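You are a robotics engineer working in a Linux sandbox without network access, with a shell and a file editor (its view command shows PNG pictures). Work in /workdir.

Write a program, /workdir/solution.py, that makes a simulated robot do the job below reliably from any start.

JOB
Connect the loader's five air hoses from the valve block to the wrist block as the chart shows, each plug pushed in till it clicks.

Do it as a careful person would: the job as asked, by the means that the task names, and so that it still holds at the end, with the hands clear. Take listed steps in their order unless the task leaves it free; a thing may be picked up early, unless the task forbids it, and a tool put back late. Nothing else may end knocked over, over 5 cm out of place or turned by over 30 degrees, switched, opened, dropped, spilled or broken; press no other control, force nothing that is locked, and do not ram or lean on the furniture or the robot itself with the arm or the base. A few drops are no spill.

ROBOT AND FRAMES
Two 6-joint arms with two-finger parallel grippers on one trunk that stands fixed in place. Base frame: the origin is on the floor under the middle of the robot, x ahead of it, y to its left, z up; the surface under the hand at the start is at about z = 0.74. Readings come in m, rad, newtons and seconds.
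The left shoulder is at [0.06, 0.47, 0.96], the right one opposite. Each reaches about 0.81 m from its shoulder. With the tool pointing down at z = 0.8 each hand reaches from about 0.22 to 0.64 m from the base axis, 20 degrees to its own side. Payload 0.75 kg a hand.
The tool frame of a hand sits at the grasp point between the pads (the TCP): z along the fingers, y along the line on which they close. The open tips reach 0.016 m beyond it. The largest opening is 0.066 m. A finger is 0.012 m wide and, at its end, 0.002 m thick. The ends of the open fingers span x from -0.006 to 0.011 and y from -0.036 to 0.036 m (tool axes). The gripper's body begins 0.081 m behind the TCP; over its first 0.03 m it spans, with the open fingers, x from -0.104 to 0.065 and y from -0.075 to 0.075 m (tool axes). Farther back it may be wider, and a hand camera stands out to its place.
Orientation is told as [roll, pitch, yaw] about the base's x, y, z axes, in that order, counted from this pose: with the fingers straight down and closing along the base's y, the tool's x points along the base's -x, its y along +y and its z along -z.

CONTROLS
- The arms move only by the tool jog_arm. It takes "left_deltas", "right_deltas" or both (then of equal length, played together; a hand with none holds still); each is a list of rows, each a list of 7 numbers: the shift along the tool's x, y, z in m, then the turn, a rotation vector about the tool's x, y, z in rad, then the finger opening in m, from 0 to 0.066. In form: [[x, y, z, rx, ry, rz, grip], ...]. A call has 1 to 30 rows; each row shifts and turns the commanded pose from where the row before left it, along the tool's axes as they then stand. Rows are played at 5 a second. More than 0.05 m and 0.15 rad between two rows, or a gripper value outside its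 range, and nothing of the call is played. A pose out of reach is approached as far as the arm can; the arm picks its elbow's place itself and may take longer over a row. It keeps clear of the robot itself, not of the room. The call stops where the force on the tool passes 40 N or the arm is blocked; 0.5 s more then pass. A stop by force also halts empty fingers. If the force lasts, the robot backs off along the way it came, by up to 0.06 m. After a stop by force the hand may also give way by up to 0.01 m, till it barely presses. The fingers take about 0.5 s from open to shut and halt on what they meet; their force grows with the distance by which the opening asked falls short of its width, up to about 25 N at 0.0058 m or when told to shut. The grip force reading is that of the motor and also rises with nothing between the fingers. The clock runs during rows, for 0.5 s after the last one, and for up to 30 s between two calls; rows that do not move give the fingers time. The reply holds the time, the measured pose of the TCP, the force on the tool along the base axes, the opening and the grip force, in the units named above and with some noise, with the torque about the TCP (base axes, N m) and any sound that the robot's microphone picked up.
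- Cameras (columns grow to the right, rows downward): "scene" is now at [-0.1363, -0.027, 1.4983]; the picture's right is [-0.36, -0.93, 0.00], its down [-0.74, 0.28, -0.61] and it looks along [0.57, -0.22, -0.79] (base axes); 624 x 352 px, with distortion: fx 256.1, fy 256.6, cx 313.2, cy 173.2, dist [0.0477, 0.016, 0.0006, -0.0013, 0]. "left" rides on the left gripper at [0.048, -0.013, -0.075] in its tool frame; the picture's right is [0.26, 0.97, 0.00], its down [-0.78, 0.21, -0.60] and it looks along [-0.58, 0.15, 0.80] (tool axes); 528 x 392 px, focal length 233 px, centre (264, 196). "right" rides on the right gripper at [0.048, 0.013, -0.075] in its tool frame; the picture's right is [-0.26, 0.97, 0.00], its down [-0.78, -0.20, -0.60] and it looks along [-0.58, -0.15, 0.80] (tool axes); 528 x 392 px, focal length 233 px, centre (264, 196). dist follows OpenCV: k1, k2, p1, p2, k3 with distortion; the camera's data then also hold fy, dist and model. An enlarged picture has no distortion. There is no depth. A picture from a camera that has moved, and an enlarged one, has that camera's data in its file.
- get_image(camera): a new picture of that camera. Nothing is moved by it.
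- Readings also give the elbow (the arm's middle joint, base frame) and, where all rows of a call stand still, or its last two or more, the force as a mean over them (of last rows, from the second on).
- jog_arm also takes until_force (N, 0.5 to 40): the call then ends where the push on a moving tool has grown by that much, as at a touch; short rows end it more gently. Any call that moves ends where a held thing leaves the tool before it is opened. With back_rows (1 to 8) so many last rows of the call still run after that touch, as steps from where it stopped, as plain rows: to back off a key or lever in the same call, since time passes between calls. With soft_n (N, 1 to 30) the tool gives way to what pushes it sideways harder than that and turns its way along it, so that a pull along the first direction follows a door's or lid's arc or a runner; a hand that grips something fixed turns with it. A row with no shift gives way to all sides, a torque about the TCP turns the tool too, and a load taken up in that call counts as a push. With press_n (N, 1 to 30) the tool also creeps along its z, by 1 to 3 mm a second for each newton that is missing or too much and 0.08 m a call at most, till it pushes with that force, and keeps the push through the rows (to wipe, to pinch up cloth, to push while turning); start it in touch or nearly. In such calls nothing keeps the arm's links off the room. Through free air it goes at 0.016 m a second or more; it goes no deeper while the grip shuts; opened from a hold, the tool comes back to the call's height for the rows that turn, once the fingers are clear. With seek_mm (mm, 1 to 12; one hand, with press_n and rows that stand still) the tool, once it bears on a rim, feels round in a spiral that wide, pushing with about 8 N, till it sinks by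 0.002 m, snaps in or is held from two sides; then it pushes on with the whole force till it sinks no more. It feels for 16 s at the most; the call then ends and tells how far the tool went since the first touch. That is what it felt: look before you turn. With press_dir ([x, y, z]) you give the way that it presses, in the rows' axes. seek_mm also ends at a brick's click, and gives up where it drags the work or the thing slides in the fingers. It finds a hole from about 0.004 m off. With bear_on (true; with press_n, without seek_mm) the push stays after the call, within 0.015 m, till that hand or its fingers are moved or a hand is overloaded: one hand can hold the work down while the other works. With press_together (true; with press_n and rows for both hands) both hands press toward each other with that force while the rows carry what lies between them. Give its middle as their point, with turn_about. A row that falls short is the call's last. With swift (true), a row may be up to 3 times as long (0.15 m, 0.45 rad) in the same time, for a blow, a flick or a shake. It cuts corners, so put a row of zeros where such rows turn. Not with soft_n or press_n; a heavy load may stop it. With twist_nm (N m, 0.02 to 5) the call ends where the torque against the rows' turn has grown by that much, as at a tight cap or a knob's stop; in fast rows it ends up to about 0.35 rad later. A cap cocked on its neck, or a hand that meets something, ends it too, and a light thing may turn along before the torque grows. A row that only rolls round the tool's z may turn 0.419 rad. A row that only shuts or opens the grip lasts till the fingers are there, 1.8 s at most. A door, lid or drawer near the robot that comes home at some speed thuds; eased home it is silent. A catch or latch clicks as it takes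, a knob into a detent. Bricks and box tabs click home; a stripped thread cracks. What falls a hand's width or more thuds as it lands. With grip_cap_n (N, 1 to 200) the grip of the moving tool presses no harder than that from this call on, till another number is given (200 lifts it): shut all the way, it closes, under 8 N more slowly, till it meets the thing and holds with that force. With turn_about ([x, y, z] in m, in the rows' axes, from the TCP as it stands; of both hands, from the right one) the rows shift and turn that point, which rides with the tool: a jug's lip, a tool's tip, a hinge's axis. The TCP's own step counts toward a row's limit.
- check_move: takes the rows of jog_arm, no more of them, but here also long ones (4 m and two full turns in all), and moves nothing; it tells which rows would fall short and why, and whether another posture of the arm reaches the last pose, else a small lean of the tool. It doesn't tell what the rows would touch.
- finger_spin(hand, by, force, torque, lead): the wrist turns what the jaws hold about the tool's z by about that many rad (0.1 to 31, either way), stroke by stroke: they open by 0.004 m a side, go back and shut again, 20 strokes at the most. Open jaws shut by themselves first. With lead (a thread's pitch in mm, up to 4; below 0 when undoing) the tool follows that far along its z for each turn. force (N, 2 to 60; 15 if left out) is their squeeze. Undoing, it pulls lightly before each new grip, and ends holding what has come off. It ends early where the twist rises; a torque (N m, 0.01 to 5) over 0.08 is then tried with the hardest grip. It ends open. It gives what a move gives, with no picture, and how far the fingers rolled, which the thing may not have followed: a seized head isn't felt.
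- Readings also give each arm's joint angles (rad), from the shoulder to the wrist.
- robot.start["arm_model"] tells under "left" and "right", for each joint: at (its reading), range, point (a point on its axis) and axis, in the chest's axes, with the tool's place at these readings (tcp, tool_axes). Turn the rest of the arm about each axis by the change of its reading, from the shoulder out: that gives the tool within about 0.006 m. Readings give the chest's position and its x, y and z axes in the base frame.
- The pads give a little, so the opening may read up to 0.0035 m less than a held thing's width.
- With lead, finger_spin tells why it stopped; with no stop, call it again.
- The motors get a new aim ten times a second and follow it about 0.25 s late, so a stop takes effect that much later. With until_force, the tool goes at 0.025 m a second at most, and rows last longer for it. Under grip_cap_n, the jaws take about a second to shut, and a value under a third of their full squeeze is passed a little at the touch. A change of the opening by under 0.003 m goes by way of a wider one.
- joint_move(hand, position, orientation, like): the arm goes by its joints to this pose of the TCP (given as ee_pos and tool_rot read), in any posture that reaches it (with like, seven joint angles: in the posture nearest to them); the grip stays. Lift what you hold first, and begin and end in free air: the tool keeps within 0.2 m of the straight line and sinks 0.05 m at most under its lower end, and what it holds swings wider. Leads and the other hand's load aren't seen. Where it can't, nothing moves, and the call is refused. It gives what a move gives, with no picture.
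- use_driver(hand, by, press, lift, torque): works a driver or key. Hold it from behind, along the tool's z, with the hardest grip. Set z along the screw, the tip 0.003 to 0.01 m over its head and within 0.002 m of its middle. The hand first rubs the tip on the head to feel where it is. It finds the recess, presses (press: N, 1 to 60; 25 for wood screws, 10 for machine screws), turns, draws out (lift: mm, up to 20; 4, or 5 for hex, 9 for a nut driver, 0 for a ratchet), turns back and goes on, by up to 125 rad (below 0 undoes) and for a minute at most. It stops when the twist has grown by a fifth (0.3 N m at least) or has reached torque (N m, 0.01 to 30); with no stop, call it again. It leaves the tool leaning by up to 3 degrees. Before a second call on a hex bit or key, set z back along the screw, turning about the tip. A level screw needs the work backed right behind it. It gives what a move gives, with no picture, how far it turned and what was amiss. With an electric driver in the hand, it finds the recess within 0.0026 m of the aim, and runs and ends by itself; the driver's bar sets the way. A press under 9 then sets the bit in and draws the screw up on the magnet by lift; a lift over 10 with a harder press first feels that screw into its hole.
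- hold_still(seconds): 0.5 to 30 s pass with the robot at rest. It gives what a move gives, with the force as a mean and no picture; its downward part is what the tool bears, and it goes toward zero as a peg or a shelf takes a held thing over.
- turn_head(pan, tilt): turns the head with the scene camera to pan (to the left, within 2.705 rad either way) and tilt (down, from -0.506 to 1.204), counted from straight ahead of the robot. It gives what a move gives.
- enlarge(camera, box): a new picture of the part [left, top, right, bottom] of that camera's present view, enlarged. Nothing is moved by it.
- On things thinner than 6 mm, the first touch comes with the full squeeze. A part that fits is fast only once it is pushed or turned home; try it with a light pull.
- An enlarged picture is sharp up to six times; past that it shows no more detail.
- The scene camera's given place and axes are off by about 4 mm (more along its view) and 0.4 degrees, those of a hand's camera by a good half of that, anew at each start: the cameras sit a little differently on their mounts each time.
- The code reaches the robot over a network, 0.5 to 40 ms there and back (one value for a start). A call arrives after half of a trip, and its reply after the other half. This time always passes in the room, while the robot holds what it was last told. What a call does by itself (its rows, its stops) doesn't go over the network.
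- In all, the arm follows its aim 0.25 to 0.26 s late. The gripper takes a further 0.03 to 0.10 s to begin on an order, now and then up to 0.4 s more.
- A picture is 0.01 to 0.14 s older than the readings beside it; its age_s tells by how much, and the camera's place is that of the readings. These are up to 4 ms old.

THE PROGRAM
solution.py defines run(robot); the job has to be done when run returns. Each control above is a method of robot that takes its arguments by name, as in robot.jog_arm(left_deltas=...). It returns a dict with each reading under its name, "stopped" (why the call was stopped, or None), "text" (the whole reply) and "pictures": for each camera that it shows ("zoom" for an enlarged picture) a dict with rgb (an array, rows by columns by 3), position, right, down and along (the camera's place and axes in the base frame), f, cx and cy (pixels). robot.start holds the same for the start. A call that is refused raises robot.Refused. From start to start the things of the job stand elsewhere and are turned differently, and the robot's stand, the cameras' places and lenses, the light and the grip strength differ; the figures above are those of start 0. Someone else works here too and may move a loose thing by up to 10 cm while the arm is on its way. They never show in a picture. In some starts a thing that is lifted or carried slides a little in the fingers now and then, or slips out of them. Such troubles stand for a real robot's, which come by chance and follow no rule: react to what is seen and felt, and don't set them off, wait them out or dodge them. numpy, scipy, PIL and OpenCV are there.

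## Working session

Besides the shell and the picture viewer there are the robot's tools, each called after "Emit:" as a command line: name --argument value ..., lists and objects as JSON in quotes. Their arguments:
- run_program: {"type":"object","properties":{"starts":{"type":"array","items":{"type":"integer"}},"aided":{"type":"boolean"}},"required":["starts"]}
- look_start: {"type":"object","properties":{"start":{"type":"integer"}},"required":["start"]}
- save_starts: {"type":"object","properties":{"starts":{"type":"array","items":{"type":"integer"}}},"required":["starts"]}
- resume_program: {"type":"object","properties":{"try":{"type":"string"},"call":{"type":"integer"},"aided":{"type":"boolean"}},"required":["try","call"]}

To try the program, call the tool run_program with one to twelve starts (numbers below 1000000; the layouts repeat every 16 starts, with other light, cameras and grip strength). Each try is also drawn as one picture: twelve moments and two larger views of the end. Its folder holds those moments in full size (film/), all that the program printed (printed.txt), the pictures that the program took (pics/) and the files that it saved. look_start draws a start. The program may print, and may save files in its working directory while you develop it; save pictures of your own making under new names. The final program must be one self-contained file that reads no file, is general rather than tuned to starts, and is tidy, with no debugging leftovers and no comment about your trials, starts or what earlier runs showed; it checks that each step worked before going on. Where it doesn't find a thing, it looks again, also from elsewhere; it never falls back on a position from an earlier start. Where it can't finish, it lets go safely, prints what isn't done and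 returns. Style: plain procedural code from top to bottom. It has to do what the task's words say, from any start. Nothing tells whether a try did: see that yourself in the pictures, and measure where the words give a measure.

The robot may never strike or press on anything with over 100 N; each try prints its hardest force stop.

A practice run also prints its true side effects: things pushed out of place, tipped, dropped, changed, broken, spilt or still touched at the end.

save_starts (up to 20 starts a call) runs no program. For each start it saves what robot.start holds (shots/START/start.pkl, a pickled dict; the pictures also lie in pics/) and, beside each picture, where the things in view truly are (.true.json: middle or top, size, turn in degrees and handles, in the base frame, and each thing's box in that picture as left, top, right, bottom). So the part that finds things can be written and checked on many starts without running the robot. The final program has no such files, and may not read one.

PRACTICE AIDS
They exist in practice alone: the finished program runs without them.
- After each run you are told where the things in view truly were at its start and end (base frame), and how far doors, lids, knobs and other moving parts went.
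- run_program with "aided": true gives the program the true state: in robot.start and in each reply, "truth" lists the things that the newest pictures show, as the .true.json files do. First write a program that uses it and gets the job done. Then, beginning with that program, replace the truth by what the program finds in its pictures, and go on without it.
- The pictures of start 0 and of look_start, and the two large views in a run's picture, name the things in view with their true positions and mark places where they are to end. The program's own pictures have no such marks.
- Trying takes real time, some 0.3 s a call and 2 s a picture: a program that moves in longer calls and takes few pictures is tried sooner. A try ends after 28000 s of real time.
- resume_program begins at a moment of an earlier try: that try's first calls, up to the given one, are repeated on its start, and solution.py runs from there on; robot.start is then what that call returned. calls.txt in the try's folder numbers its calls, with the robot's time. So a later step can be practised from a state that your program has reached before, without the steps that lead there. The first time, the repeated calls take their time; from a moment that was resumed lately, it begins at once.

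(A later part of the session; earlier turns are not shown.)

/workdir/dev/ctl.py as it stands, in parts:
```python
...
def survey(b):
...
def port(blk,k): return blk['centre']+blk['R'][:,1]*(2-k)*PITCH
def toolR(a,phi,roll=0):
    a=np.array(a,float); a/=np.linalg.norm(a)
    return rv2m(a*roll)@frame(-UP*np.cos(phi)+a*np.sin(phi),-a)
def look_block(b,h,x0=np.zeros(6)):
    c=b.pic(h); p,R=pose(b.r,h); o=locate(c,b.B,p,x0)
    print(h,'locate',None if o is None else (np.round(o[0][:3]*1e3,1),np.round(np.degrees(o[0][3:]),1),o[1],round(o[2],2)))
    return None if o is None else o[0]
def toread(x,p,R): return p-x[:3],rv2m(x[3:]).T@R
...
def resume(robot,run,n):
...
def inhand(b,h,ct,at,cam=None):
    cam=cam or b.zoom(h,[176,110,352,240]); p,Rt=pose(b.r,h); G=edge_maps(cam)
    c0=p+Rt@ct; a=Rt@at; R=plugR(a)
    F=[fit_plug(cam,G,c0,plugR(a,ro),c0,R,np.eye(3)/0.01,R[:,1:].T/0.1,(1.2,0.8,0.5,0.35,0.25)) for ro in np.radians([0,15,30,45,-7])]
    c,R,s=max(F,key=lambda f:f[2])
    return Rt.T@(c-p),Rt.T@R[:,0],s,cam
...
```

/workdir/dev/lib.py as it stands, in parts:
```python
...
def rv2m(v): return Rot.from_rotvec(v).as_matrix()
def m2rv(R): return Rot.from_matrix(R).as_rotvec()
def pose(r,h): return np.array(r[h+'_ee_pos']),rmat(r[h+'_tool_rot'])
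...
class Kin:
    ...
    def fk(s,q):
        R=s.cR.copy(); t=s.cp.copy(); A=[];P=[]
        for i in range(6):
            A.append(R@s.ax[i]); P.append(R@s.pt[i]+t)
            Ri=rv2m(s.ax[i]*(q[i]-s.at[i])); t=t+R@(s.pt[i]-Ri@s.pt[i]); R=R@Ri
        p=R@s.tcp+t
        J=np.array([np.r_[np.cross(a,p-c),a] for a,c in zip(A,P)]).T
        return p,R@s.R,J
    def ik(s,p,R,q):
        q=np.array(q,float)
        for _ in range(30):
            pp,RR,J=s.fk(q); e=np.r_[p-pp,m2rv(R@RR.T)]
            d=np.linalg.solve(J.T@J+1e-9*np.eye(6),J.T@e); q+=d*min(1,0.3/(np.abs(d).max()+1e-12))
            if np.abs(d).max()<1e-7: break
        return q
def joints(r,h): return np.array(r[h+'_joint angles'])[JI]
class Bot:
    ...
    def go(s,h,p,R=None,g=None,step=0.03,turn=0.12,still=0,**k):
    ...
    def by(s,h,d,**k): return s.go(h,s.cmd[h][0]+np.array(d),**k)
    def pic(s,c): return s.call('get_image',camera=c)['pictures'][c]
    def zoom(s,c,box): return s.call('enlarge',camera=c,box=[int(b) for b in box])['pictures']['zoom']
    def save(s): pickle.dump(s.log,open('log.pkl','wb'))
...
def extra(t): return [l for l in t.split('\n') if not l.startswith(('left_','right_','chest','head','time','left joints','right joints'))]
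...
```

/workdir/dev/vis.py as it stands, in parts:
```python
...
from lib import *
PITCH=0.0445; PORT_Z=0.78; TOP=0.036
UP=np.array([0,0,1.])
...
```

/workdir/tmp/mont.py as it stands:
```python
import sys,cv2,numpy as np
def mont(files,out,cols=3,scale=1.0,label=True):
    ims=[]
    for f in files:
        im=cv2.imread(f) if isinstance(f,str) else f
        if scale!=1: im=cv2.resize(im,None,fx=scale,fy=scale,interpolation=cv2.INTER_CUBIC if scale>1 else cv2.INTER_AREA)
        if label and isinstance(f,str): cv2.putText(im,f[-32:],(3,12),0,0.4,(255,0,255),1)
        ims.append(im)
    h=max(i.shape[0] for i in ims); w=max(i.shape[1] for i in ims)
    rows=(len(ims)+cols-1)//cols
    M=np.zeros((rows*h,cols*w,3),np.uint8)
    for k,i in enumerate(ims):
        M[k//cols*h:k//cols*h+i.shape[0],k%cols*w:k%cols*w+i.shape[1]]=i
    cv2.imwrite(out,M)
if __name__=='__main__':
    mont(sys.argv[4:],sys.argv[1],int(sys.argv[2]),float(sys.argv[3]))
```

```bash
cd /workdir && cat runs/007_start0/solution.py; cat runs/007_start0/printed.txt | head -40; python3 tmp/mont.py tmp/a.png 4 0.75 shots/{0,1,2,3,4,5,6,7,8,9,10,11,12,13,14,15}/pics/000_left.png
```

```text
import sys; sys.path.insert(0,'/workdir/dev')
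from ctl import *
def run(robot):
    b=Bot(robot); B=survey(b); h='left'
    try:
        b.go(h,[0.40,0.15,0.87],toolR([1,0,0],0.3),still=1); x=look_block(b,h)
        phi=np.radians(20)
        C=np.array([0.403,0.154,0.748]); a=np.array([0,1,0.])
        R=toolR(a,phi); tip=C-0.003*a; tip[2]=0.7435; P=tip-0.016*R[:,2]
        b.go(h,*toread(x,P+[0,0,0.05],R),g=0.04); settle(b,h,*toread(x,P+[0,0,0.04],R),dbg=True); b.pic(h); b.zoom(h,[132,20,396,216])
        b.go(h,*toread(x,P+[0,0,0.015],R),step=0.01); settle(b,h,*toread(x,P+[0,0,0.015],R)); b.pic(h)
        for dz in (0.01,0.006,0.003,0,-0.003):
            print(dz,settle(b,h,*toread(x,P+[0,0,dz],R),n=2),b.r[h+'_force'])
        b.zoom(h,[132,70,396,266])
        r=b.by(h,[0,0,0],g=0,still=3); print(r[h+'_opening'],r[h+'_grip_force'],extra(r['text']))
        b.zoom(h,[176,110,352,240])
        r=b.by(h,[0,0,0.07],step=0.015); print(r[h+'_opening'],extra(r['text'])); b.zoom(h,[176,110,352,240]); b.pic('scene')
        Q=port(B[0],2); R=toolR(B[0]['R'][:,0],phi); P=Q-[0.026+0.02,0,0.004]-0.016*R[:,2]
        b.go(h,*toread(x,P+[-0.02,0,0.03],R)); x=look_block(b,h,x)
        b.go(h,*toread(x,P,R),step=0.01); settle(b,h,*toread(x,P,R),dbg=True); x=look_block(b,h,x)
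        b.zoom(h,[176,110,352,240]); zoom_at(b,'scene',b.scene,Q,52)
        print(truth(b.log[-1][2],'yellow hose plug',Q))
        b.go('right',[0.44,-0.06,0.84],toolR([0.35,1,0],0.5),g=0.066,still=1); look_block(b,'right'); b.zoom('right',[176,110,352,240])
    finally: b.save()
left locate (array([ 5.7,  1.2, -4.4]), array([ 3.5, -0.7, -1.6]), 13, 0.1)
  settle 0 [  1.5   1.2 -13. ] [ -2.  28.  -4.  -5. -16.  18.] [-2. 11. -9. -4.  5. 14.]
  settle 1 [-1.3  0.8  0.4] [ 1. -4.  7.  1. -1. -4.] [-3.  7. -2. -5. -5. 10.]
  settle 2 [-1.2  0.1 -0.3] [-0.  2. -2.  5.  6. -1.] [ -4. -18.   8.  -1.   2.  -6.]
  settle 3 [ 0.9  0.4 -0.1] [ 1.  2. -3. -6.  2.  5.] [-3.  6. -6. -0.  4. -0.]
  settle 4 [-0.7 -0.1 -1.3] [ 1.  1.  3.  0. -4.  2.] [-3.  7. -3. -6.  0.  7.]
  settle 5 [-0.6 -0.5  1.2] [ 1. -0. -4.  1.  7. -4.] [-3.  6.  6. -5.  3.  3.]
0.01 [-0.0004 -0.0005  0.0001] [-3.3, 3.9, 1.4]
0.006 [0.0005 0.0005 0.0004] [0.5, -0.8, 1.0]
0.003 [0.0016 0.0001 0.0016] [1.7, -2.0, 0.8]
0 [-0.0004  0.0003 -0.0004] [-3.9, 4.5, 2.4]
-0.003 [0.0012 0.0008 0.0005] [4.5, -5.1, -3.8]
0.0162 24.6 []
0.0162 []
left locate (array([ 7.5, -1.1, -5.8]), array([ 3.9, -0.9, -0.9]), 5, 0.12)
  settle 0 [ 3.9 -0.3 -1.2] [ -5.   9. -12.   2.  -2. -12.] [ -5.   9. -12.   2.  -2. -12.]
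  settle 1 [-0.   1.2 -0.1] [ 1. -1.  3. -9.  2.  8.] [-4.  8. -9. -3. -2. -3.]
  settle 2 [ 0.2 -2.3  2.7] [ 3. -3. -3. -3. -1.  3.] [-2.  6.  7. -9.  0.  8.]
  settle 3 [-0.2 -2.2  1.4] [ 1. -3.  1.  8. -8. -8.] [  5. -23.  -2.  -1.  -7.   0.]
  settle 4 [ 0.6  1.  -1.4] [  0.   3.   0. -10.  -0.  -1.] [  4. -20.  -3.  -4.  -7.  -6.]
  settle 5 [-1.1  1.  -2. ] [0. 3. 1. 1. 4. 4.] [ 4.  7. -2. -5. -3. -2.]
left locate (array([ 7.8, -0.6, -6.5]), array([ 3.8, -1.1, -1.2]), 5, 0.12)
{'name': 'yellow hose plug', 'centre': [0.472, 0.084, 0.782], 'size': [0.015, 0.018, 0.046], 'yaw': -99.0, 'tilt': 90, 'foot_top_z': [0.774, 0.79]}
right locate (array([-0.2,  3.1, -2.6]), array([-0.1, -2.1,  0.6]), 21, 0.32)
```

View /workdir/tmp/a.png

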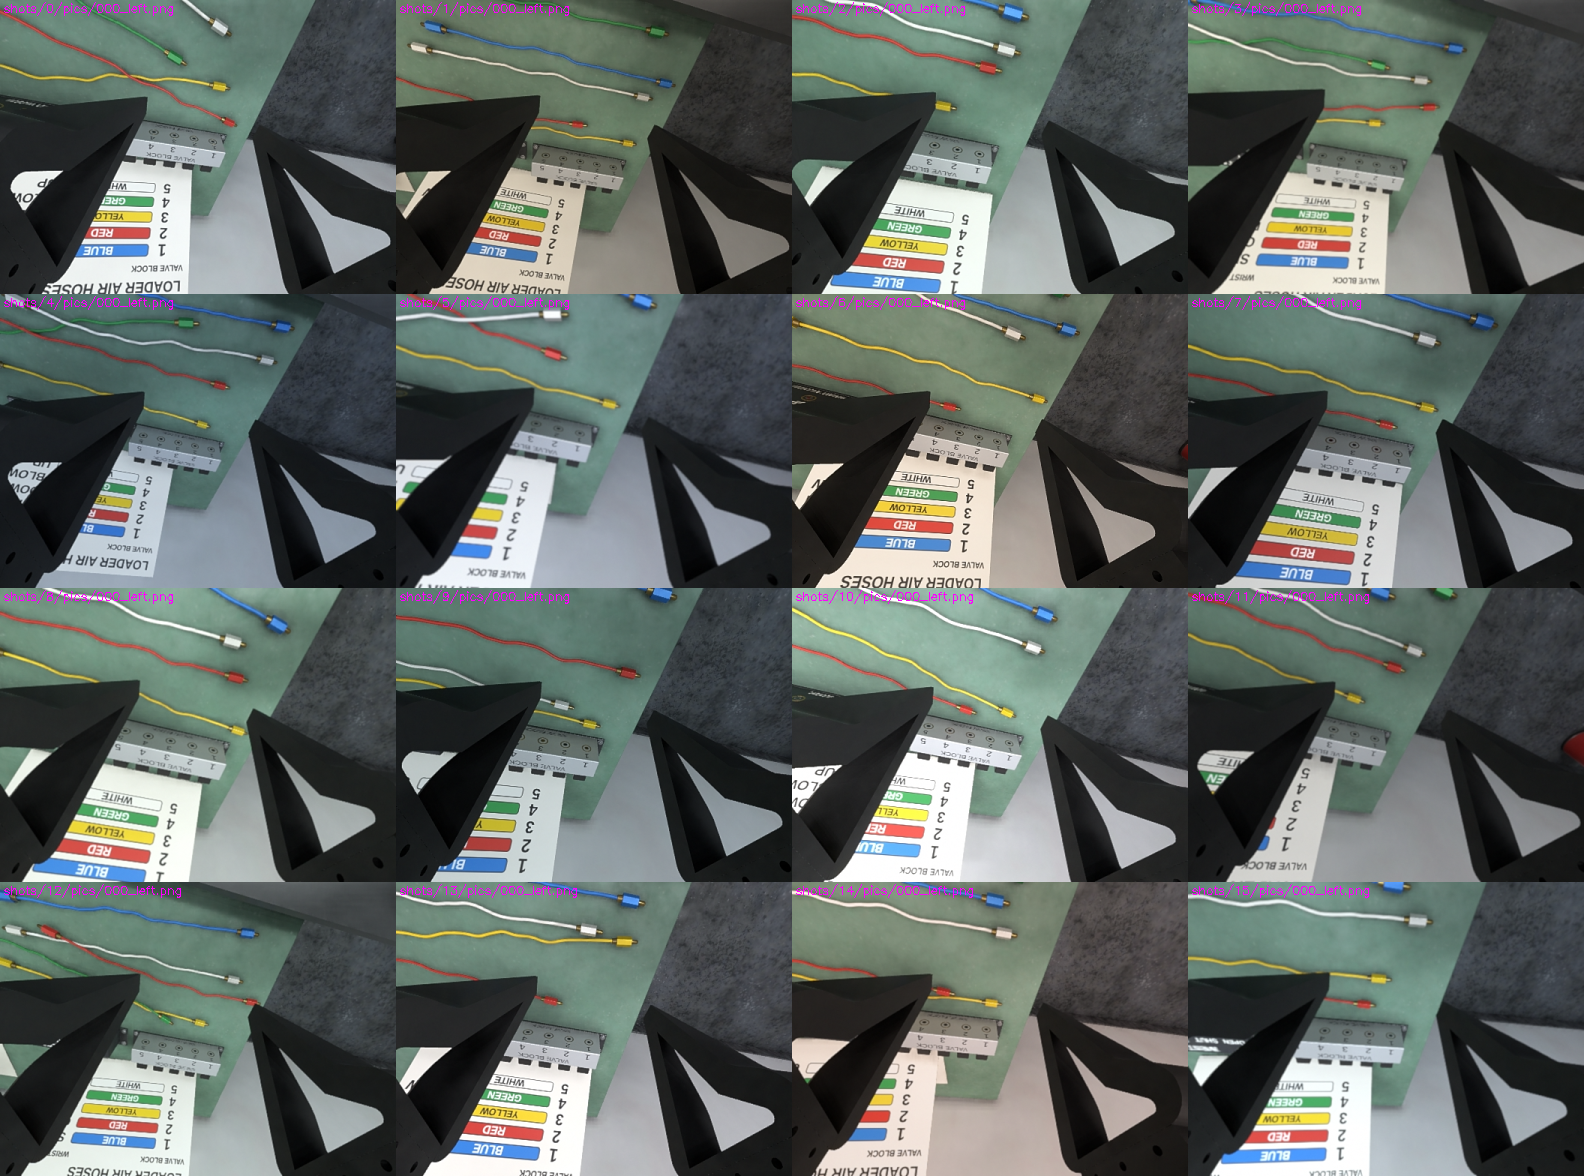

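```bash
cd /workdir && sed -i 's/PITCH=0.0445; PORT_Z=0.78; TOP=0.036/PITCH=0.0442; PORT_Z=0.785; TOP=0.0357/' dev/vis.py && cat >> dev/ctl.py <<'EOF'
KP=np.array([77,240,210,46,95,30.])
def nudge(b,h,p,R,gain=1.0,step=0.01,**k):
    pm,Rm=pose(b.r,h); pc,Rc=b.cmd[h]
    return b.go(h,pc+gain*(p-pm),rv2m(gain*m2rv(R@Rm.T))@Rc,step=step,**k)
def glide(b,h,p,R,axis,ds,gain=0.7,dbg=True):
    """along a line toward p"""
    for i,d in enumerate(ds):
        pm,Rm=pose(b.r,h); pc,Rc=b.cmd[h]; e=p+d*axis-pm; ax=axis*(e@axis)
        b.go(h,pc+ax+gain*(e-ax),rv2m(gain*m2rv(R@Rm.T))@Rc,step=0.003)
        if dbg: print('  glide',d,np.round((pose(b.r,h)[0]-p-d*axis)*1e3,1),np.round(m2rv(pose(b.r,h)[1]@R.T)*1e3),b.r[h+'_force'],extra(b.r['text']))
def push(b,h,p,R,axis,ct,Fs,lead=0.0015,each=None):
    K=b.K[h]; base=b.cmd[h]; off=(base[0]-pose(b.r,h)[0])@axis
    for F in Fs:
        pm,Rm=pose(b.r,h); e=p-pm; e-=axis*(e@axis)
        bp=base[0]+0.5*e; bp+=axis*(off+lead-(bp-pm)@axis); base=(bp,rv2m(0.3*m2rv(R@Rm.T))@base[1])
        q=joints(b.r,h); J=K.fk(q)[2]; W=np.r_[axis*F,np.cross(Rm@ct,axis*F)]
        r=b.go(h,*K.fk(K.ik(*base,q)+J.T@W/KP)[:2],step=0.004,still=1)
        print('  push',F,np.round((pose(r,h)[0]-p)*1e3,1),np.round(m2rv(pose(r,h)[1]@R.T)*1e3),r[h+'_force'],r[h+'_opening'],extra(r['text']),[k for k in r if 'sound' in k])
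        if each: each(F)
        if 'click' in r['text'] or r['stopped']: break
    return base
def touch(b,h,p,R):
    for i in range(10):
        pm=pose(b.r,h)[0]; pc=b.cmd[h][0]
        b.go(h,pc+np.r_[0.5*(p-pm)[:2],-0.003],step=0.002); dz=pose(b.r,h)[0][2]-pm[2]
        print('  touch',np.round((pose(b.r,h)[0]-p)*1e3,1),b.r[h+'_force'])
        if i and dz>-0.0008: break
EOF
cat > solution.py <<'EOF'
import sys; sys.path.insert(0,'/workdir/dev')
from ctl import *
def tr(r):
    return [(t['centre'],t['yaw'],t['tilt']) for t in r.get('truth',[]) if t['name']=='yellow hose plug' and t['centre'][1]>0]
def run(robot):
    b=Bot(robot); B=survey(b); h='left'
    try:
        b.go(h,[0.40,0.15,0.87],toolR([1,0,0],0.3),still=1); x=look_block(b,h)
        phi=np.radians(30)
        C=np.array([0.403,0.154,0.748]); a=np.array([0,1,0.])
        R=toolR(a,phi); tip=C-0.004*a; tip[2]=0.743; P=tip-0.016*R[:,2]
        b.go(h,*toread(x,P+[0,0,0.05],R),g=0.034); nudge(b,h,*toread(x,P+[0,0,0.04],R)); b.pic(h); b.zoom(h,[132,20,396,216])
        glide(b,h,*toread(x,P,R),-UP,[-0.025,-0.015,-0.008]); b.zoom(h,[176,90,352,220])
        touch(b,h,*toread(x,P,R)); b.zoom(h,[176,110,352,240])
        r=b.by(h,[0,0,0],g=0,still=3); print(r[h+'_opening'],r[h+'_grip_force'],extra(r['text']))
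        b.zoom(h,[176,110,352,240]); pg,Rg=pose(b.r,h)
        r=b.by(h,[0,0,0.08],step=0.015); print(r[h+'_opening'],extra(r['text']))
        ct=np.array([-0.002,0.003,0.011]); at=np.array([-np.cos(phi),0,np.sin(phi)])
        ct,at,s,cam=inhand(b,h,ct,at); print(s,ct,at)
        Q=port(B[0],2); ax=B[0]['R'][:,0]; R=toolR(ax,phi); P=Q-ax*0.03-R@(ct+at*NOSE_TIP)
        b.go(h,*toread(x,P+[-0.03,0,0.03],R)); x=look_block(b,h,x)
        b.go(h,*toread(x,P+[-0.01,0,0],R),step=0.01); glide(b,h,*toread(x,P,R),ax,[-0.005,0])
        b.go('right',[0.44,-0.06,0.84],toolR([0.35,1,0],0.5),g=0.066,still=1)
        def state(tag):
            nonlocal ct,at,x
            ct,at,s,cam=inhand(b,h,ct,at); x=look_block(b,h,x); p,R=pose(b.r,h); Rt=rv2m(x[3:])@R
            tip=p+x[:3]+Rt@(ct+at*NOSE_TIP)
            print(tag,'score %.2f'%s,ct,at,'tip-port',np.round((tip-Q)*1e3,1),'axis',Rt@at,'centre',p+x[:3]+Rt@ct,tr(b.log[-1][2]))
            Rn=rv2m(np.cross(Rt@at,ax))@Rt
            return toread(x,Q-Rn@(ct+at*NOSE_TIP),Rn)
        p,R=state('far'); glide(b,h,p,R,ax,[-0.022,-0.016,-0.011])
        p,R=state('near'); glide(b,h,p,R,ax,[-0.007,-0.004,-0.001,0.002,0.004])
        state('in'); b.zoom('right',[220,130,330,212])
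        def each(F):
            b.zoom('right',[220,130,330,212]); print('      ',tr(b.log[-1][2]))
        push(b,h,p,R,ax,ct,[1,3,5,7,9,11,13,15,17,19,21],each=each)
        state('end'); print(b.r['text'])
    finally: b.save()
EOF
```

```text
(no output)
```

Emit:
run_program --starts '[0]' --aided true

```text
start 0: the program crashed; ended at 35 s after 29 calls; force stops 0; side effects: ah yellow hose a is still touched; picture: runs/015_start0/film.png
truly, at the start (base frame, m): green air hose middle [0.325, -0.167, 0.744]; green hose plug middle [0.371, 0.058, 0.748], turned 50.0 degrees; green hose plug middle [0.315, -0.397, 0.748], turned 116.0 degrees; blue air hose middle [0.239, -0.004, 0.744]; blue hose plug middle [0.282, -0.231, 0.748], turned 21.0 degrees; white air hose middle [0.28, -0.101, 0.75]; white hose plug middle [0.307, 0.124, 0.748], turned 165.0 degrees; white hose plug middle [0.323, -0.323, 0.748], turned 21.0 degrees; red air hose middle [0.421, -0.021, 0.745]; red hose plug middle [0.478, 0.203, 0.748], turned 27.0 degrees; red hose plug middle [0.361, -0.243, 0.748], turned 106.0 degrees; yellow air hose middle [0.435, -0.074, 0.743]; yellow hose plug middle [0.403, 0.154, 0.748], turned 53.0 degrees; yellow hose plug middle [0.443, -0.3, 0.748], turned 36.0 degrees; new cartridge middle [0.385, -0.5, 0.77], turned 90.0 degrees
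truly, at the end (base frame, m): green air hose middle [0.325, -0.167, 0.744]; green hose plug middle [0.371, 0.058, 0.748], turned 50.0 degrees; green hose plug middle [0.315, -0.397, 0.748], turned 116.0 degrees; blue air hose middle [0.239, -0.004, 0.744]; blue hose plug middle [0.282, -0.231, 0.748], turned 21.0 degrees; white air hose middle [0.28, -0.101, 0.75]; white hose plug middle [0.307, 0.124, 0.748], turned 165.0 degrees; white hose plug middle [0.323, -0.323, 0.748], turned 21.0 degrees; red air hose middle [0.419, -0.02, 0.745]; red hose plug middle [0.478, 0.203, 0.748], turned 73.0 degrees; red hose plug middle [0.361, -0.243, 0.748], turned -13.0 degrees; yellow air hose middle [0.407, -0.081, 0.76]; yellow hose plug middle [0.435, 0.077, 0.809], turned 7.0 degrees; yellow hose plug middle [0.438, -0.298, 0.748], turned 178.0 degrees; clamp nut middle [0.415, -0.64, 0.87], turned -90.0 degrees; new cartridge middle [0.385, -0.5, 0.77], turned 90.0 degrees
left locate (array([ 2.8,  0.3, -0.5]), array([ 3.4, -0.7, -1.7]), 13, 0.08)
  glide -0.025 [ 0.2 -0.3  0.8] [ 2. -2.  8.] [-3.6, 4.5, 2.1] []
  glide -0.015 [ 0.9 -1.  -0.3] [-3. -3.  3.] [-4.1, 3.8, 1.3] []
  glide -0.008 [ 0.7 -0.8  0.6] [-3. -2.  0.] [-1.6, 2.5, 3.4] []
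  touch [ 1.4 -1.6  7.4] [0.5, 0.0, 2.3]
  touch [ 1.1 -1.4  4.5] [1.1, -0.8, 2.1]
  touch [-0.1 -0.3  0.9] [1.9, -1.8, 2.2]
  touch [-0.8  0.5 -3.5] [-3.2, 4.1, 2.2]
  touch [-0.6  0.5 -3.8] [-7.1, 7.8, 7.6]
0.0162 25.2 []
0.0162 []
0.6486105638024172 [-0.0028  0.0032  0.0117] [-0.8874 -0.0001  0.461 ]
left locate None
Traceback (most recent call last):
  File "solution.py", line 22, in run
    b.go(h,*toread(x,P+[-0.01,0,0],R),step=0.01); glide(b,h,*toread(x,P,R),ax,[-0.005,0])
            ~~~~~~^^^^^^^^^^^^^^^^^^^
  File "/workdir/dev/ctl.py", line 41, in toread
    def toread(x,p,R): return p-x[:3],rv2m(x[3:]).T@R
                                ~^^^^
TypeError: 'NoneType' object is not subscriptable
```

```bash
cd /workdir && head -48 runs/015_start0/printed.txt
```

```text
left locate (array([ 2.8,  0.3, -0.5]), array([ 3.4, -0.7, -1.7]), 13, 0.08)
  glide -0.025 [ 0.2 -0.3  0.8] [ 2. -2.  8.] [-3.6, 4.5, 2.1] []
  glide -0.015 [ 0.9 -1.  -0.3] [-3. -3.  3.] [-4.1, 3.8, 1.3] []
  glide -0.008 [ 0.7 -0.8  0.6] [-3. -2.  0.] [-1.6, 2.5, 3.4] []
  touch [ 1.4 -1.6  7.4] [0.5, 0.0, 2.3]
  touch [ 1.1 -1.4  4.5] [1.1, -0.8, 2.1]
  touch [-0.1 -0.3  0.9] [1.9, -1.8, 2.2]
  touch [-0.8  0.5 -3.5] [-3.2, 4.1, 2.2]
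  touch [-0.6  0.5 -3.8] [-7.1, 7.8, 7.6]
0.0162 25.2 []
0.0162 []
0.6486105638024172 [-0.0028  0.0032  0.0117] [-0.8874 -0.0001  0.461 ]
left locate None
Traceback (most recent call last):
  File "solution.py", line 22, in run
    b.go(h,*toread(x,P+[-0.01,0,0],R),step=0.01); glide(b,h,*toread(x,P,R),ax,[-0.005,0])
            ~~~~~~^^^^^^^^^^^^^^^^^^^
  File "/workdir/dev/ctl.py", line 41, in toread
    def toread(x,p,R): return p-x[:3],rv2m(x[3:]).T@R
                                ~^^^^
TypeError: 'NoneType' object is not subscriptable
```

```bash
cd /workdir && python3 tmp/mont.py tmp/a.png 3 1 $(ls runs/015_start0/pics/*.png | tail -9); cat runs/015_start0/calls.txt | tr '\n' ';'
```

```text
1 3.0 s jog_arm;2 5.7 s jog_arm;3 7.0 s turn_head;4 7.0 s get_image;5 7.0 s enlarge;6 10.5 s enlarge;7 10.6 s enlarge;8 13.8 s jog_arm;9 13.8 s get_image;10 17.4 s jog_arm;11 18.4 s jog_arm;12 18.4 s get_image;13 18.4 s enlarge;14 20.2 s jog_arm;15 21.5 s jog_arm;16 22.7 s jog_arm;17 22.7 s enlarge;18 23.7 s jog_arm;19 24.6 s jog_arm;20 25.6 s jog_arm;21 26.5 s jog_arm;22 27.4 s jog_arm;23 27.5 s enlarge;24 29.0 s jog_arm;25 29.1 s enlarge;26 30.8 s jog_arm;27 30.8 s enlarge;28 34.5 s jog_arm;29 34.5 s get_image;
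```

View /workdir/tmp/a.png

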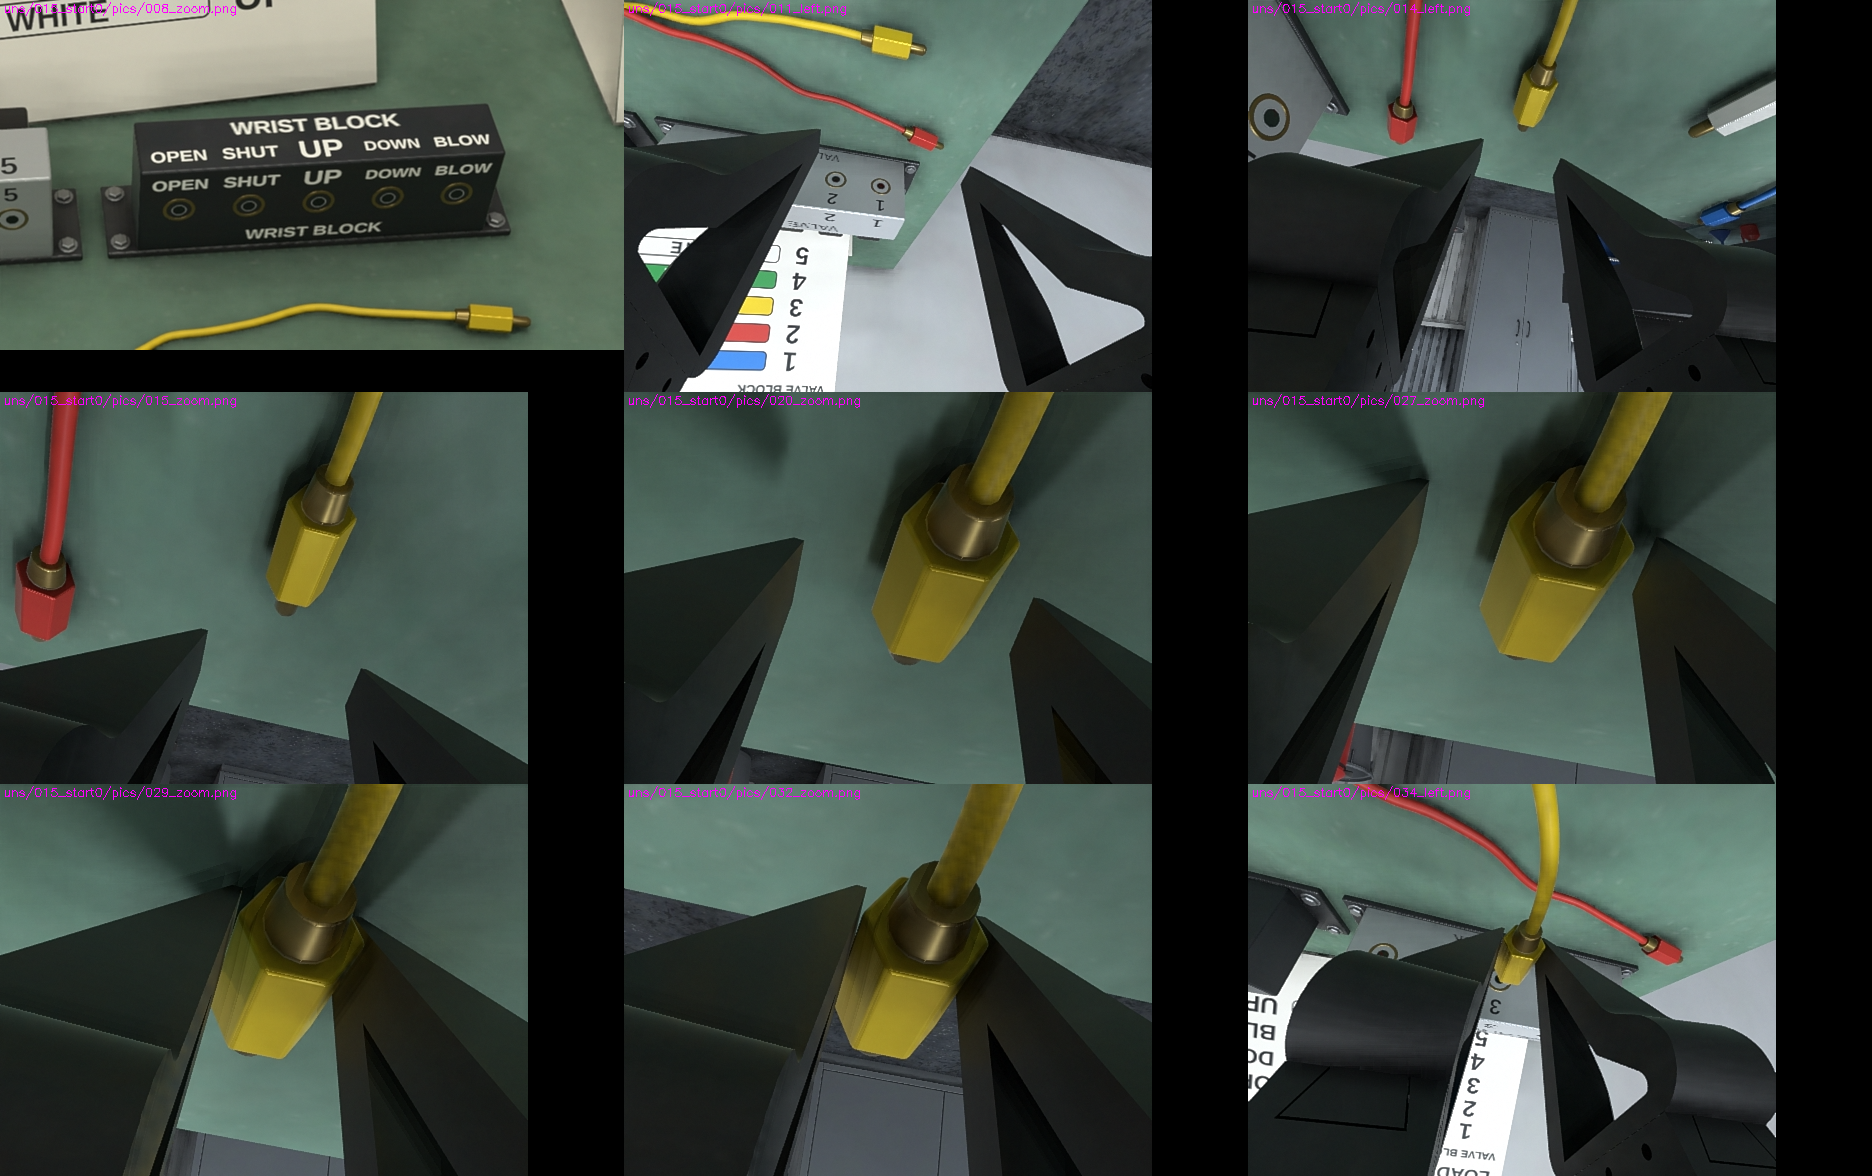

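```bash
cd /workdir && cat > solution.py <<'EOF'
import sys; sys.path.insert(0,'/workdir/dev')
from ctl import *
def tr(r):
    return [(t['centre'],t['yaw'],t['tilt']) for t in r.get('truth',[]) if t['name']=='yellow hose plug' and t['centre'][1]>0]
def run(robot):
    b=resume(robot,'015_start0',27); B=b.B; h='left'
    try:
        x=np.r_[np.array([2.8,0.3,-0.5])*1e-3,np.radians([3.4,-0.7,-1.7])]
        phi=np.radians(30); ct=np.array([-0.0028,0.0032,0.0117]); at=np.array([-0.8874,0,0.461])
        Q=port(B[0],2); ax=B[0]['R'][:,0]; R=toolR(ax,phi); P=Q-ax*0.03-R@(ct+at*NOSE_TIP)
        b.go(h,*toread(x,P+[0,0,0.075],R)); x=look_block(b,h,x)
        b.go(h,*toread(x,P+[-0.015,0,0],R),step=0.015); glide(b,h,*toread(x,P,R),ax,[-0.007,0])
        b.go('right',[0.44,-0.06,0.84],toolR([0.35,1,0],0.5),g=0.066,still=1)
        def state(tag):
            nonlocal ct,at,x
            ct,at,s,cam=inhand(b,h,ct,at); p,R=pose(b.r,h); Rt=rv2m(x[3:])@R
            tip=p+x[:3]+Rt@(ct+at*NOSE_TIP); b.pic(h); b.zoom('right',[220,130,330,212])
            print(tag,'score %.2f'%s,ct,at,'tip-port',np.round((tip-Q)*1e3,1),'axis',Rt@at,'centre',p+x[:3]+Rt@ct,tr(b.log[-1][2]))
            Rn=rv2m(np.cross(Rt@at,ax))@Rt
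            return toread(x,Q-Rn@(ct+at*NOSE_TIP),Rn)
        p,R=state('far'); glide(b,h,p,R,ax,[-0.022,-0.016,-0.011])
        p,R=state('near'); glide(b,h,p,R,ax,[-0.007,-0.004,-0.001,0.002,0.004])
        state('in')
        def each(F):
            b.zoom('right',[220,130,330,212]); print('      ',tr(b.log[-1][2]))
        push(b,h,p,R,ax,ct,[1,3,5,7,9,11,13,15,17,19,21],each=each)
        state('end'); print(extra(b.r['text']))
    finally: b.save()
EOF
```

```text
(no output)
```

Emit:
resume_program --try "015_start0" --call 27 --aided true

```text
start 0: the program ran to its end; ended at 70 s after 48 calls; force stops 0; side effects: ah yellow hose a is still touched; picture: runs/016_start0/film.png
truly, at the start (base frame, m): green air hose middle [0.325, -0.167, 0.744]; green hose plug middle [0.371, 0.058, 0.748], turned 50.0 degrees; green hose plug middle [0.315, -0.397, 0.748], turned 116.0 degrees; blue air hose middle [0.239, -0.004, 0.744]; blue hose plug middle [0.282, -0.231, 0.748], turned 21.0 degrees; white air hose middle [0.28, -0.101, 0.75]; white hose plug middle [0.307, 0.124, 0.748], turned 165.0 degrees; white hose plug middle [0.323, -0.323, 0.748], turned 21.0 degrees; red air hose middle [0.421, -0.021, 0.745]; red hose plug middle [0.478, 0.203, 0.748], turned 27.0 degrees; red hose plug middle [0.361, -0.243, 0.748], turned 106.0 degrees; yellow air hose middle [0.435, -0.074, 0.743]; yellow hose plug middle [0.403, 0.154, 0.748], turned 53.0 degrees; yellow hose plug middle [0.443, -0.3, 0.748], turned 36.0 degrees; new cartridge middle [0.385, -0.5, 0.77], turned 90.0 degrees
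truly, at the end (base frame, m): green air hose middle [0.325, -0.167, 0.744]; green hose plug middle [0.371, 0.058, 0.748], turned 50.0 degrees; green hose plug middle [0.315, -0.397, 0.748], turned 116.0 degrees; blue air hose middle [0.239, -0.004, 0.744]; blue hose plug middle [0.282, -0.231, 0.748], turned 21.0 degrees; white air hose middle [0.28, -0.101, 0.75]; white hose plug middle [0.307, 0.124, 0.748], turned 165.0 degrees; white hose plug middle [0.323, -0.323, 0.748], turned 21.0 degrees; red air hose middle [0.415, -0.019, 0.745]; red hose plug middle [0.478, 0.203, 0.748], turned 30.0 degrees; red hose plug middle [0.361, -0.243, 0.748], turned -45.0 degrees; yellow air hose middle [0.415, -0.076, 0.754]; yellow hose plug middle [0.492, 0.08, 0.784], turned -154.0 degrees; yellow hose plug middle [0.448, -0.294, 0.748], turned 179.0 degrees; hose chart middle [0.738, -0.055, 0.873], turned -85.0 degrees
0.889  -0.0016  0.458 ] tip-port [-10.8  -1.4   1.3] axis [ 0.9999 -0.0022  0.0151] centre [0.4796 0.0788 0.7859] [([0.484, 0.078, 0.784], -150.0, 89)]
  glide -0.007 [ 0.8 -0.2  0.6] [-2. -4.  2.] [-6.1, 7.1, 2.0] []
  glide -0.004 [-0.  -0.2  0.4] [-2. -4.  2.] [-4.7, 6.6, 0.8] []
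  glide -0.001 [-0.9  0.9 -1.5] [-0.  1. -5.] [-6.9, 6.5, 1.6] []
  glide 0.002 [-3.8 -0.1 -1.6] [ 3.  8. -4.] [-9.5, 7.3, 2.0] []
  glide 0.004 [-5.5 -3.2 -3.4] [ 9. 15. -5.] [-12.4, 10.0, 2.8] []
in score 0.65 [-0.0015  0.0028  0.0113] [-0.882  -0.0003  0.4712] tip-port [-2.1 -3.1 -4.3] axis [ 0.9995 -0.005  -0.0303] centre [0.4883 0.0772 0.7815] [([0.492, 0.076, 0.78], -180.0, 87)]
  push 1 [-1.4 -3.5 -3.5] [ 7. 15. -6.] [-10.2, 3.8, 2.2] 0.0163 [] []
       [([0.492, 0.076, 0.78], -179.0, 87)]
  push 3 [-1.3 -3.6 -3.6] [ 5. 13. -6.] [-8.8, -0.2, 0.6] 0.0163 [] []
       [([0.492, 0.076, 0.779], -177.0, 87)]
  push 5 [-1.2 -3.5 -4.4] [ 6.  6. -9.] [-4.9, -7.2, -3.0] 0.0163 [] []
       [([0.492, 0.076, 0.779], -154.0, 89)]
  push 7 [-1.2 -3.2 -4.4] [  6.   4. -13.] [-6.1, -6.9, -4.7] 0.0163 [] []
       [([0.492, 0.076, 0.779], -151.0, 89)]
  push 9 [-1.1 -2.5 -4.5] [  2.  -1. -15.] [-3.7, -12.1, -4.7] 0.0163 [] []
       [([0.492, 0.076, 0.779], -135.0, 89)]
  push 11 [-1.2 -2.  -4. ] [  5.  -1. -12.] [-4.5, -11.5, -6.8] 0.0163 [] []
       [([0.492, 0.077, 0.779], -137.0, 89)]
  push 13 [-1.1 -0.7 -2.4] [  6.  -1. -13.] [-5.9, -13.6, -8.1] 0.0163 [] []
       [([0.492, 0.078, 0.781], -150.0, 89)]
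  push 15 [-0.1 -0.2  0.3] [  1.  -1. -11.] [-9.3, -12.7, -7.5] 0.0163 [] []
       [([0.492, 0.078, 0.783], -154.0, 85)]
  push 17 [0.1 0.3 0.7] [  1.  -2. -11.] [-11.9, -10.5, -6.5] 0.0163 [] []
       [([0.492, 0.079, 0.783], -154.0, 85)]
  push 19 [0.3 1.  1.3] [-0. -4. -3.] [-19.8, -6.0, -3.5] 0.0163 [] []
       [([0.493, 0.079, 0.783], -152.0, 84)]
STOP stopped in row 3 (left hand): the arm was blocked; the commanded pose is now the measured one
  push 21 [-0.9  0.1  1.1] [ 3.  1. -1.] [-0.5, 2.1, -1.1] 0.0163 ['stops so far: 1', 'stopped in row 3 (left hand): the arm was blocked; the commanded pose is now the measured one'] []
       [([0.492, 0.08, 0.784], -153.0, 84)]
end score 0.66 [-0.0006  0.0028  0.0113] [-0.8455 -0.0023  0.534 ] tip-port [-2.2  0.2 -1.5] axis [ 0.9961 -0.0038 -0.0886] centre [0.4883 0.0804 0.7856] [([0.492, 0.08, 0.784], -154.0, 84)]
['stops so far: 1', 'stopped in row 3 (left hand): the arm was blocked; the commanded pose is now the measured one']
```

```bash
cd /workdir && head -12 runs/016_start0/printed.txt; ls runs/016_start0/pics/*.png | tr '\n' ' '; python3 tmp/mont.py tmp/a.png 4 0.88 $(ls runs/016_start0/pics/*.png | sed -n '1,10p;18,21p')
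```

```text
left locate (array([ 4.3, -0.6,  0.3]), array([ 3.3, -1.2, -1.3]), 17, 0.14)
  glide -0.007 [-6.4  0.9 -2.7] [ 8.  7. -4.] [-5.3, 5.1, 1.6] []
  glide 0 [ 0.2  0.1 -1. ] [ 4.  5. -7.] [-5.6, 5.6, 1.8] []
far score 0.62 [-0.0022  0.0028  0.012 ] [-0.8836 -0.003   0.4681] tip-port [-29.7  -0.7  -1.9] axis [ 0.9995 -0.0112  0.0312] centre [0.4607 0.0797 0.7823] [([0.465, 0.079, 0.782], -24.0, 91)]
  glide -0.022 [-1.  -0.2 -2.2] [ -0. -11.   3.] [-4.8, 5.8, 1.4] []
  glide -0.016 [-1.1 -0.6 -0.8] [-1. -2.  1.] [-6.3, 5.8, 2.1] []
  glide -0.011 [ 0.7 -1.3  0.5] [-3. -4. -0.] [-5.8, 6.1, 1.8] []
near score 0.63 [-0.0019  0.0027  0.0114] [-0.889  -0.0016  0.458 ] tip-port [-10.8  -1.4   1.3] axis [ 0.9999 -0.0022  0.0151] centre [0.4796 0.0788 0.7859] [([0.484, 0.078, 0.784], -150.0, 89)]
  glide -0.007 [ 0.8 -0.2  0.6] [-2. -4.  2.] [-6.1, 7.1, 2.0] []
  glide -0.004 [-0.  -0.2  0.4] [-2. -4.  2.] [-4.7, 6.6, 0.8] []
  glide -0.001 [-0.9  0.9 -1.5] [-0.  1. -5.] [-6.9, 6.5, 1.6] []
  glide 0.002 [-3.8 -0.1 -1.6] [ 3.  8. -4.] [-9.5, 7.3, 2.0] []
runs/016_start0/pics/033_zoom.png runs/016_start0/pics/036_left.png runs/016_start0/pics/042_zoom.png runs/016_start0/pics/043_left.png runs/016_start0/pics/044_zoom.png runs/016_start0/pics/048_zoom.png runs/016_start0/pics/049_left.png runs/016_start0/pics/050_zoom.png runs/016_start0/pics/057_zoom.png runs/016_start0/pics/058_left.png runs/016_start0/pics/059_zoom.png runs/016_start0/pics/061_zoom.png runs/016_start0/pics/064_zoom.png runs/016_start0/pics/066_zoom.png runs/016_start0/pics/068_zoom.png runs/016_start0/pics/070_zoom.png runs/016_start0/pics/073_zoom.png runs/016_start0/pics/075_zoom.png runs/016_start0/pics/077_zoom.png runs/016_start0/pics/079_zoom.png runs/016_start0/pics/081_zoom.png runs/016_start0/pics/084_zoom.png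 runs/016_start0/pics/085_zoom.png runs/016_start0/pics/086_left.png runs/016_start0/pics/087_zoom.png 
```

View /workdir/tmp/a.png

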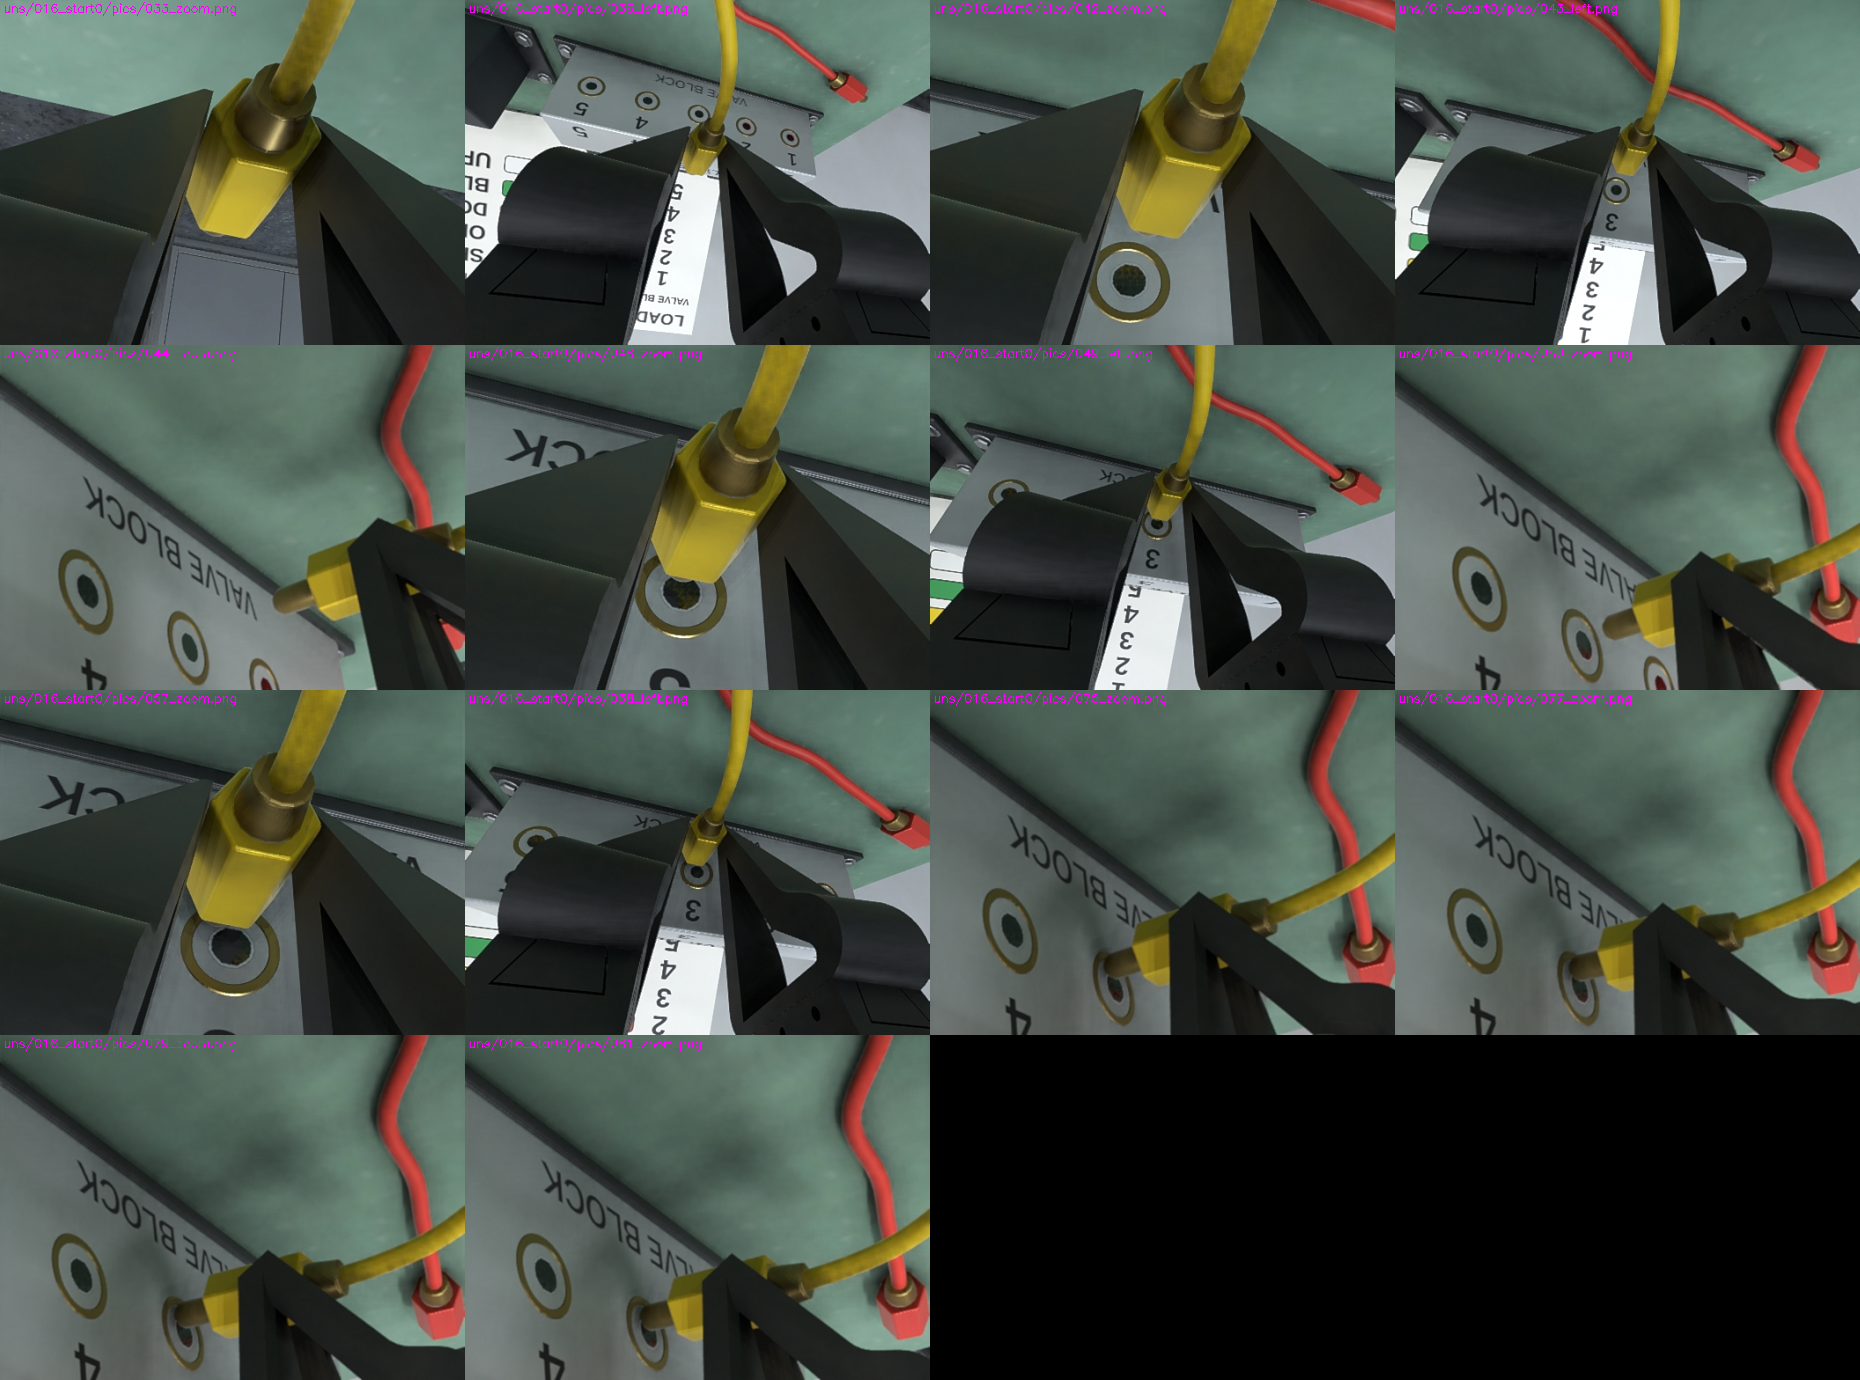

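```bash
cd /workdir && sed -i 's/^HEX_R=0.00853.*/HEX_R=0.0088; HEX_L=0.0128; NOSE_R=0.0033; NOSE_TIP=0.0252; FER_R=(0.0056,0.0046); FER_END=-0.0211; HOSE_R=0.003/' dev/plug.py && sed -i 's/ct=np.array(\[-0.0028,0.0032,0.0117\])/ct=np.array([-0.004,0.0036,0.014])/; s/\[-0.007,-0.004,-0.001,0.002,0.004\]/[-0.008,-0.005,-0.003,-0.001,0.001,0.003]/' solution.py
```

```text
(no output)
```

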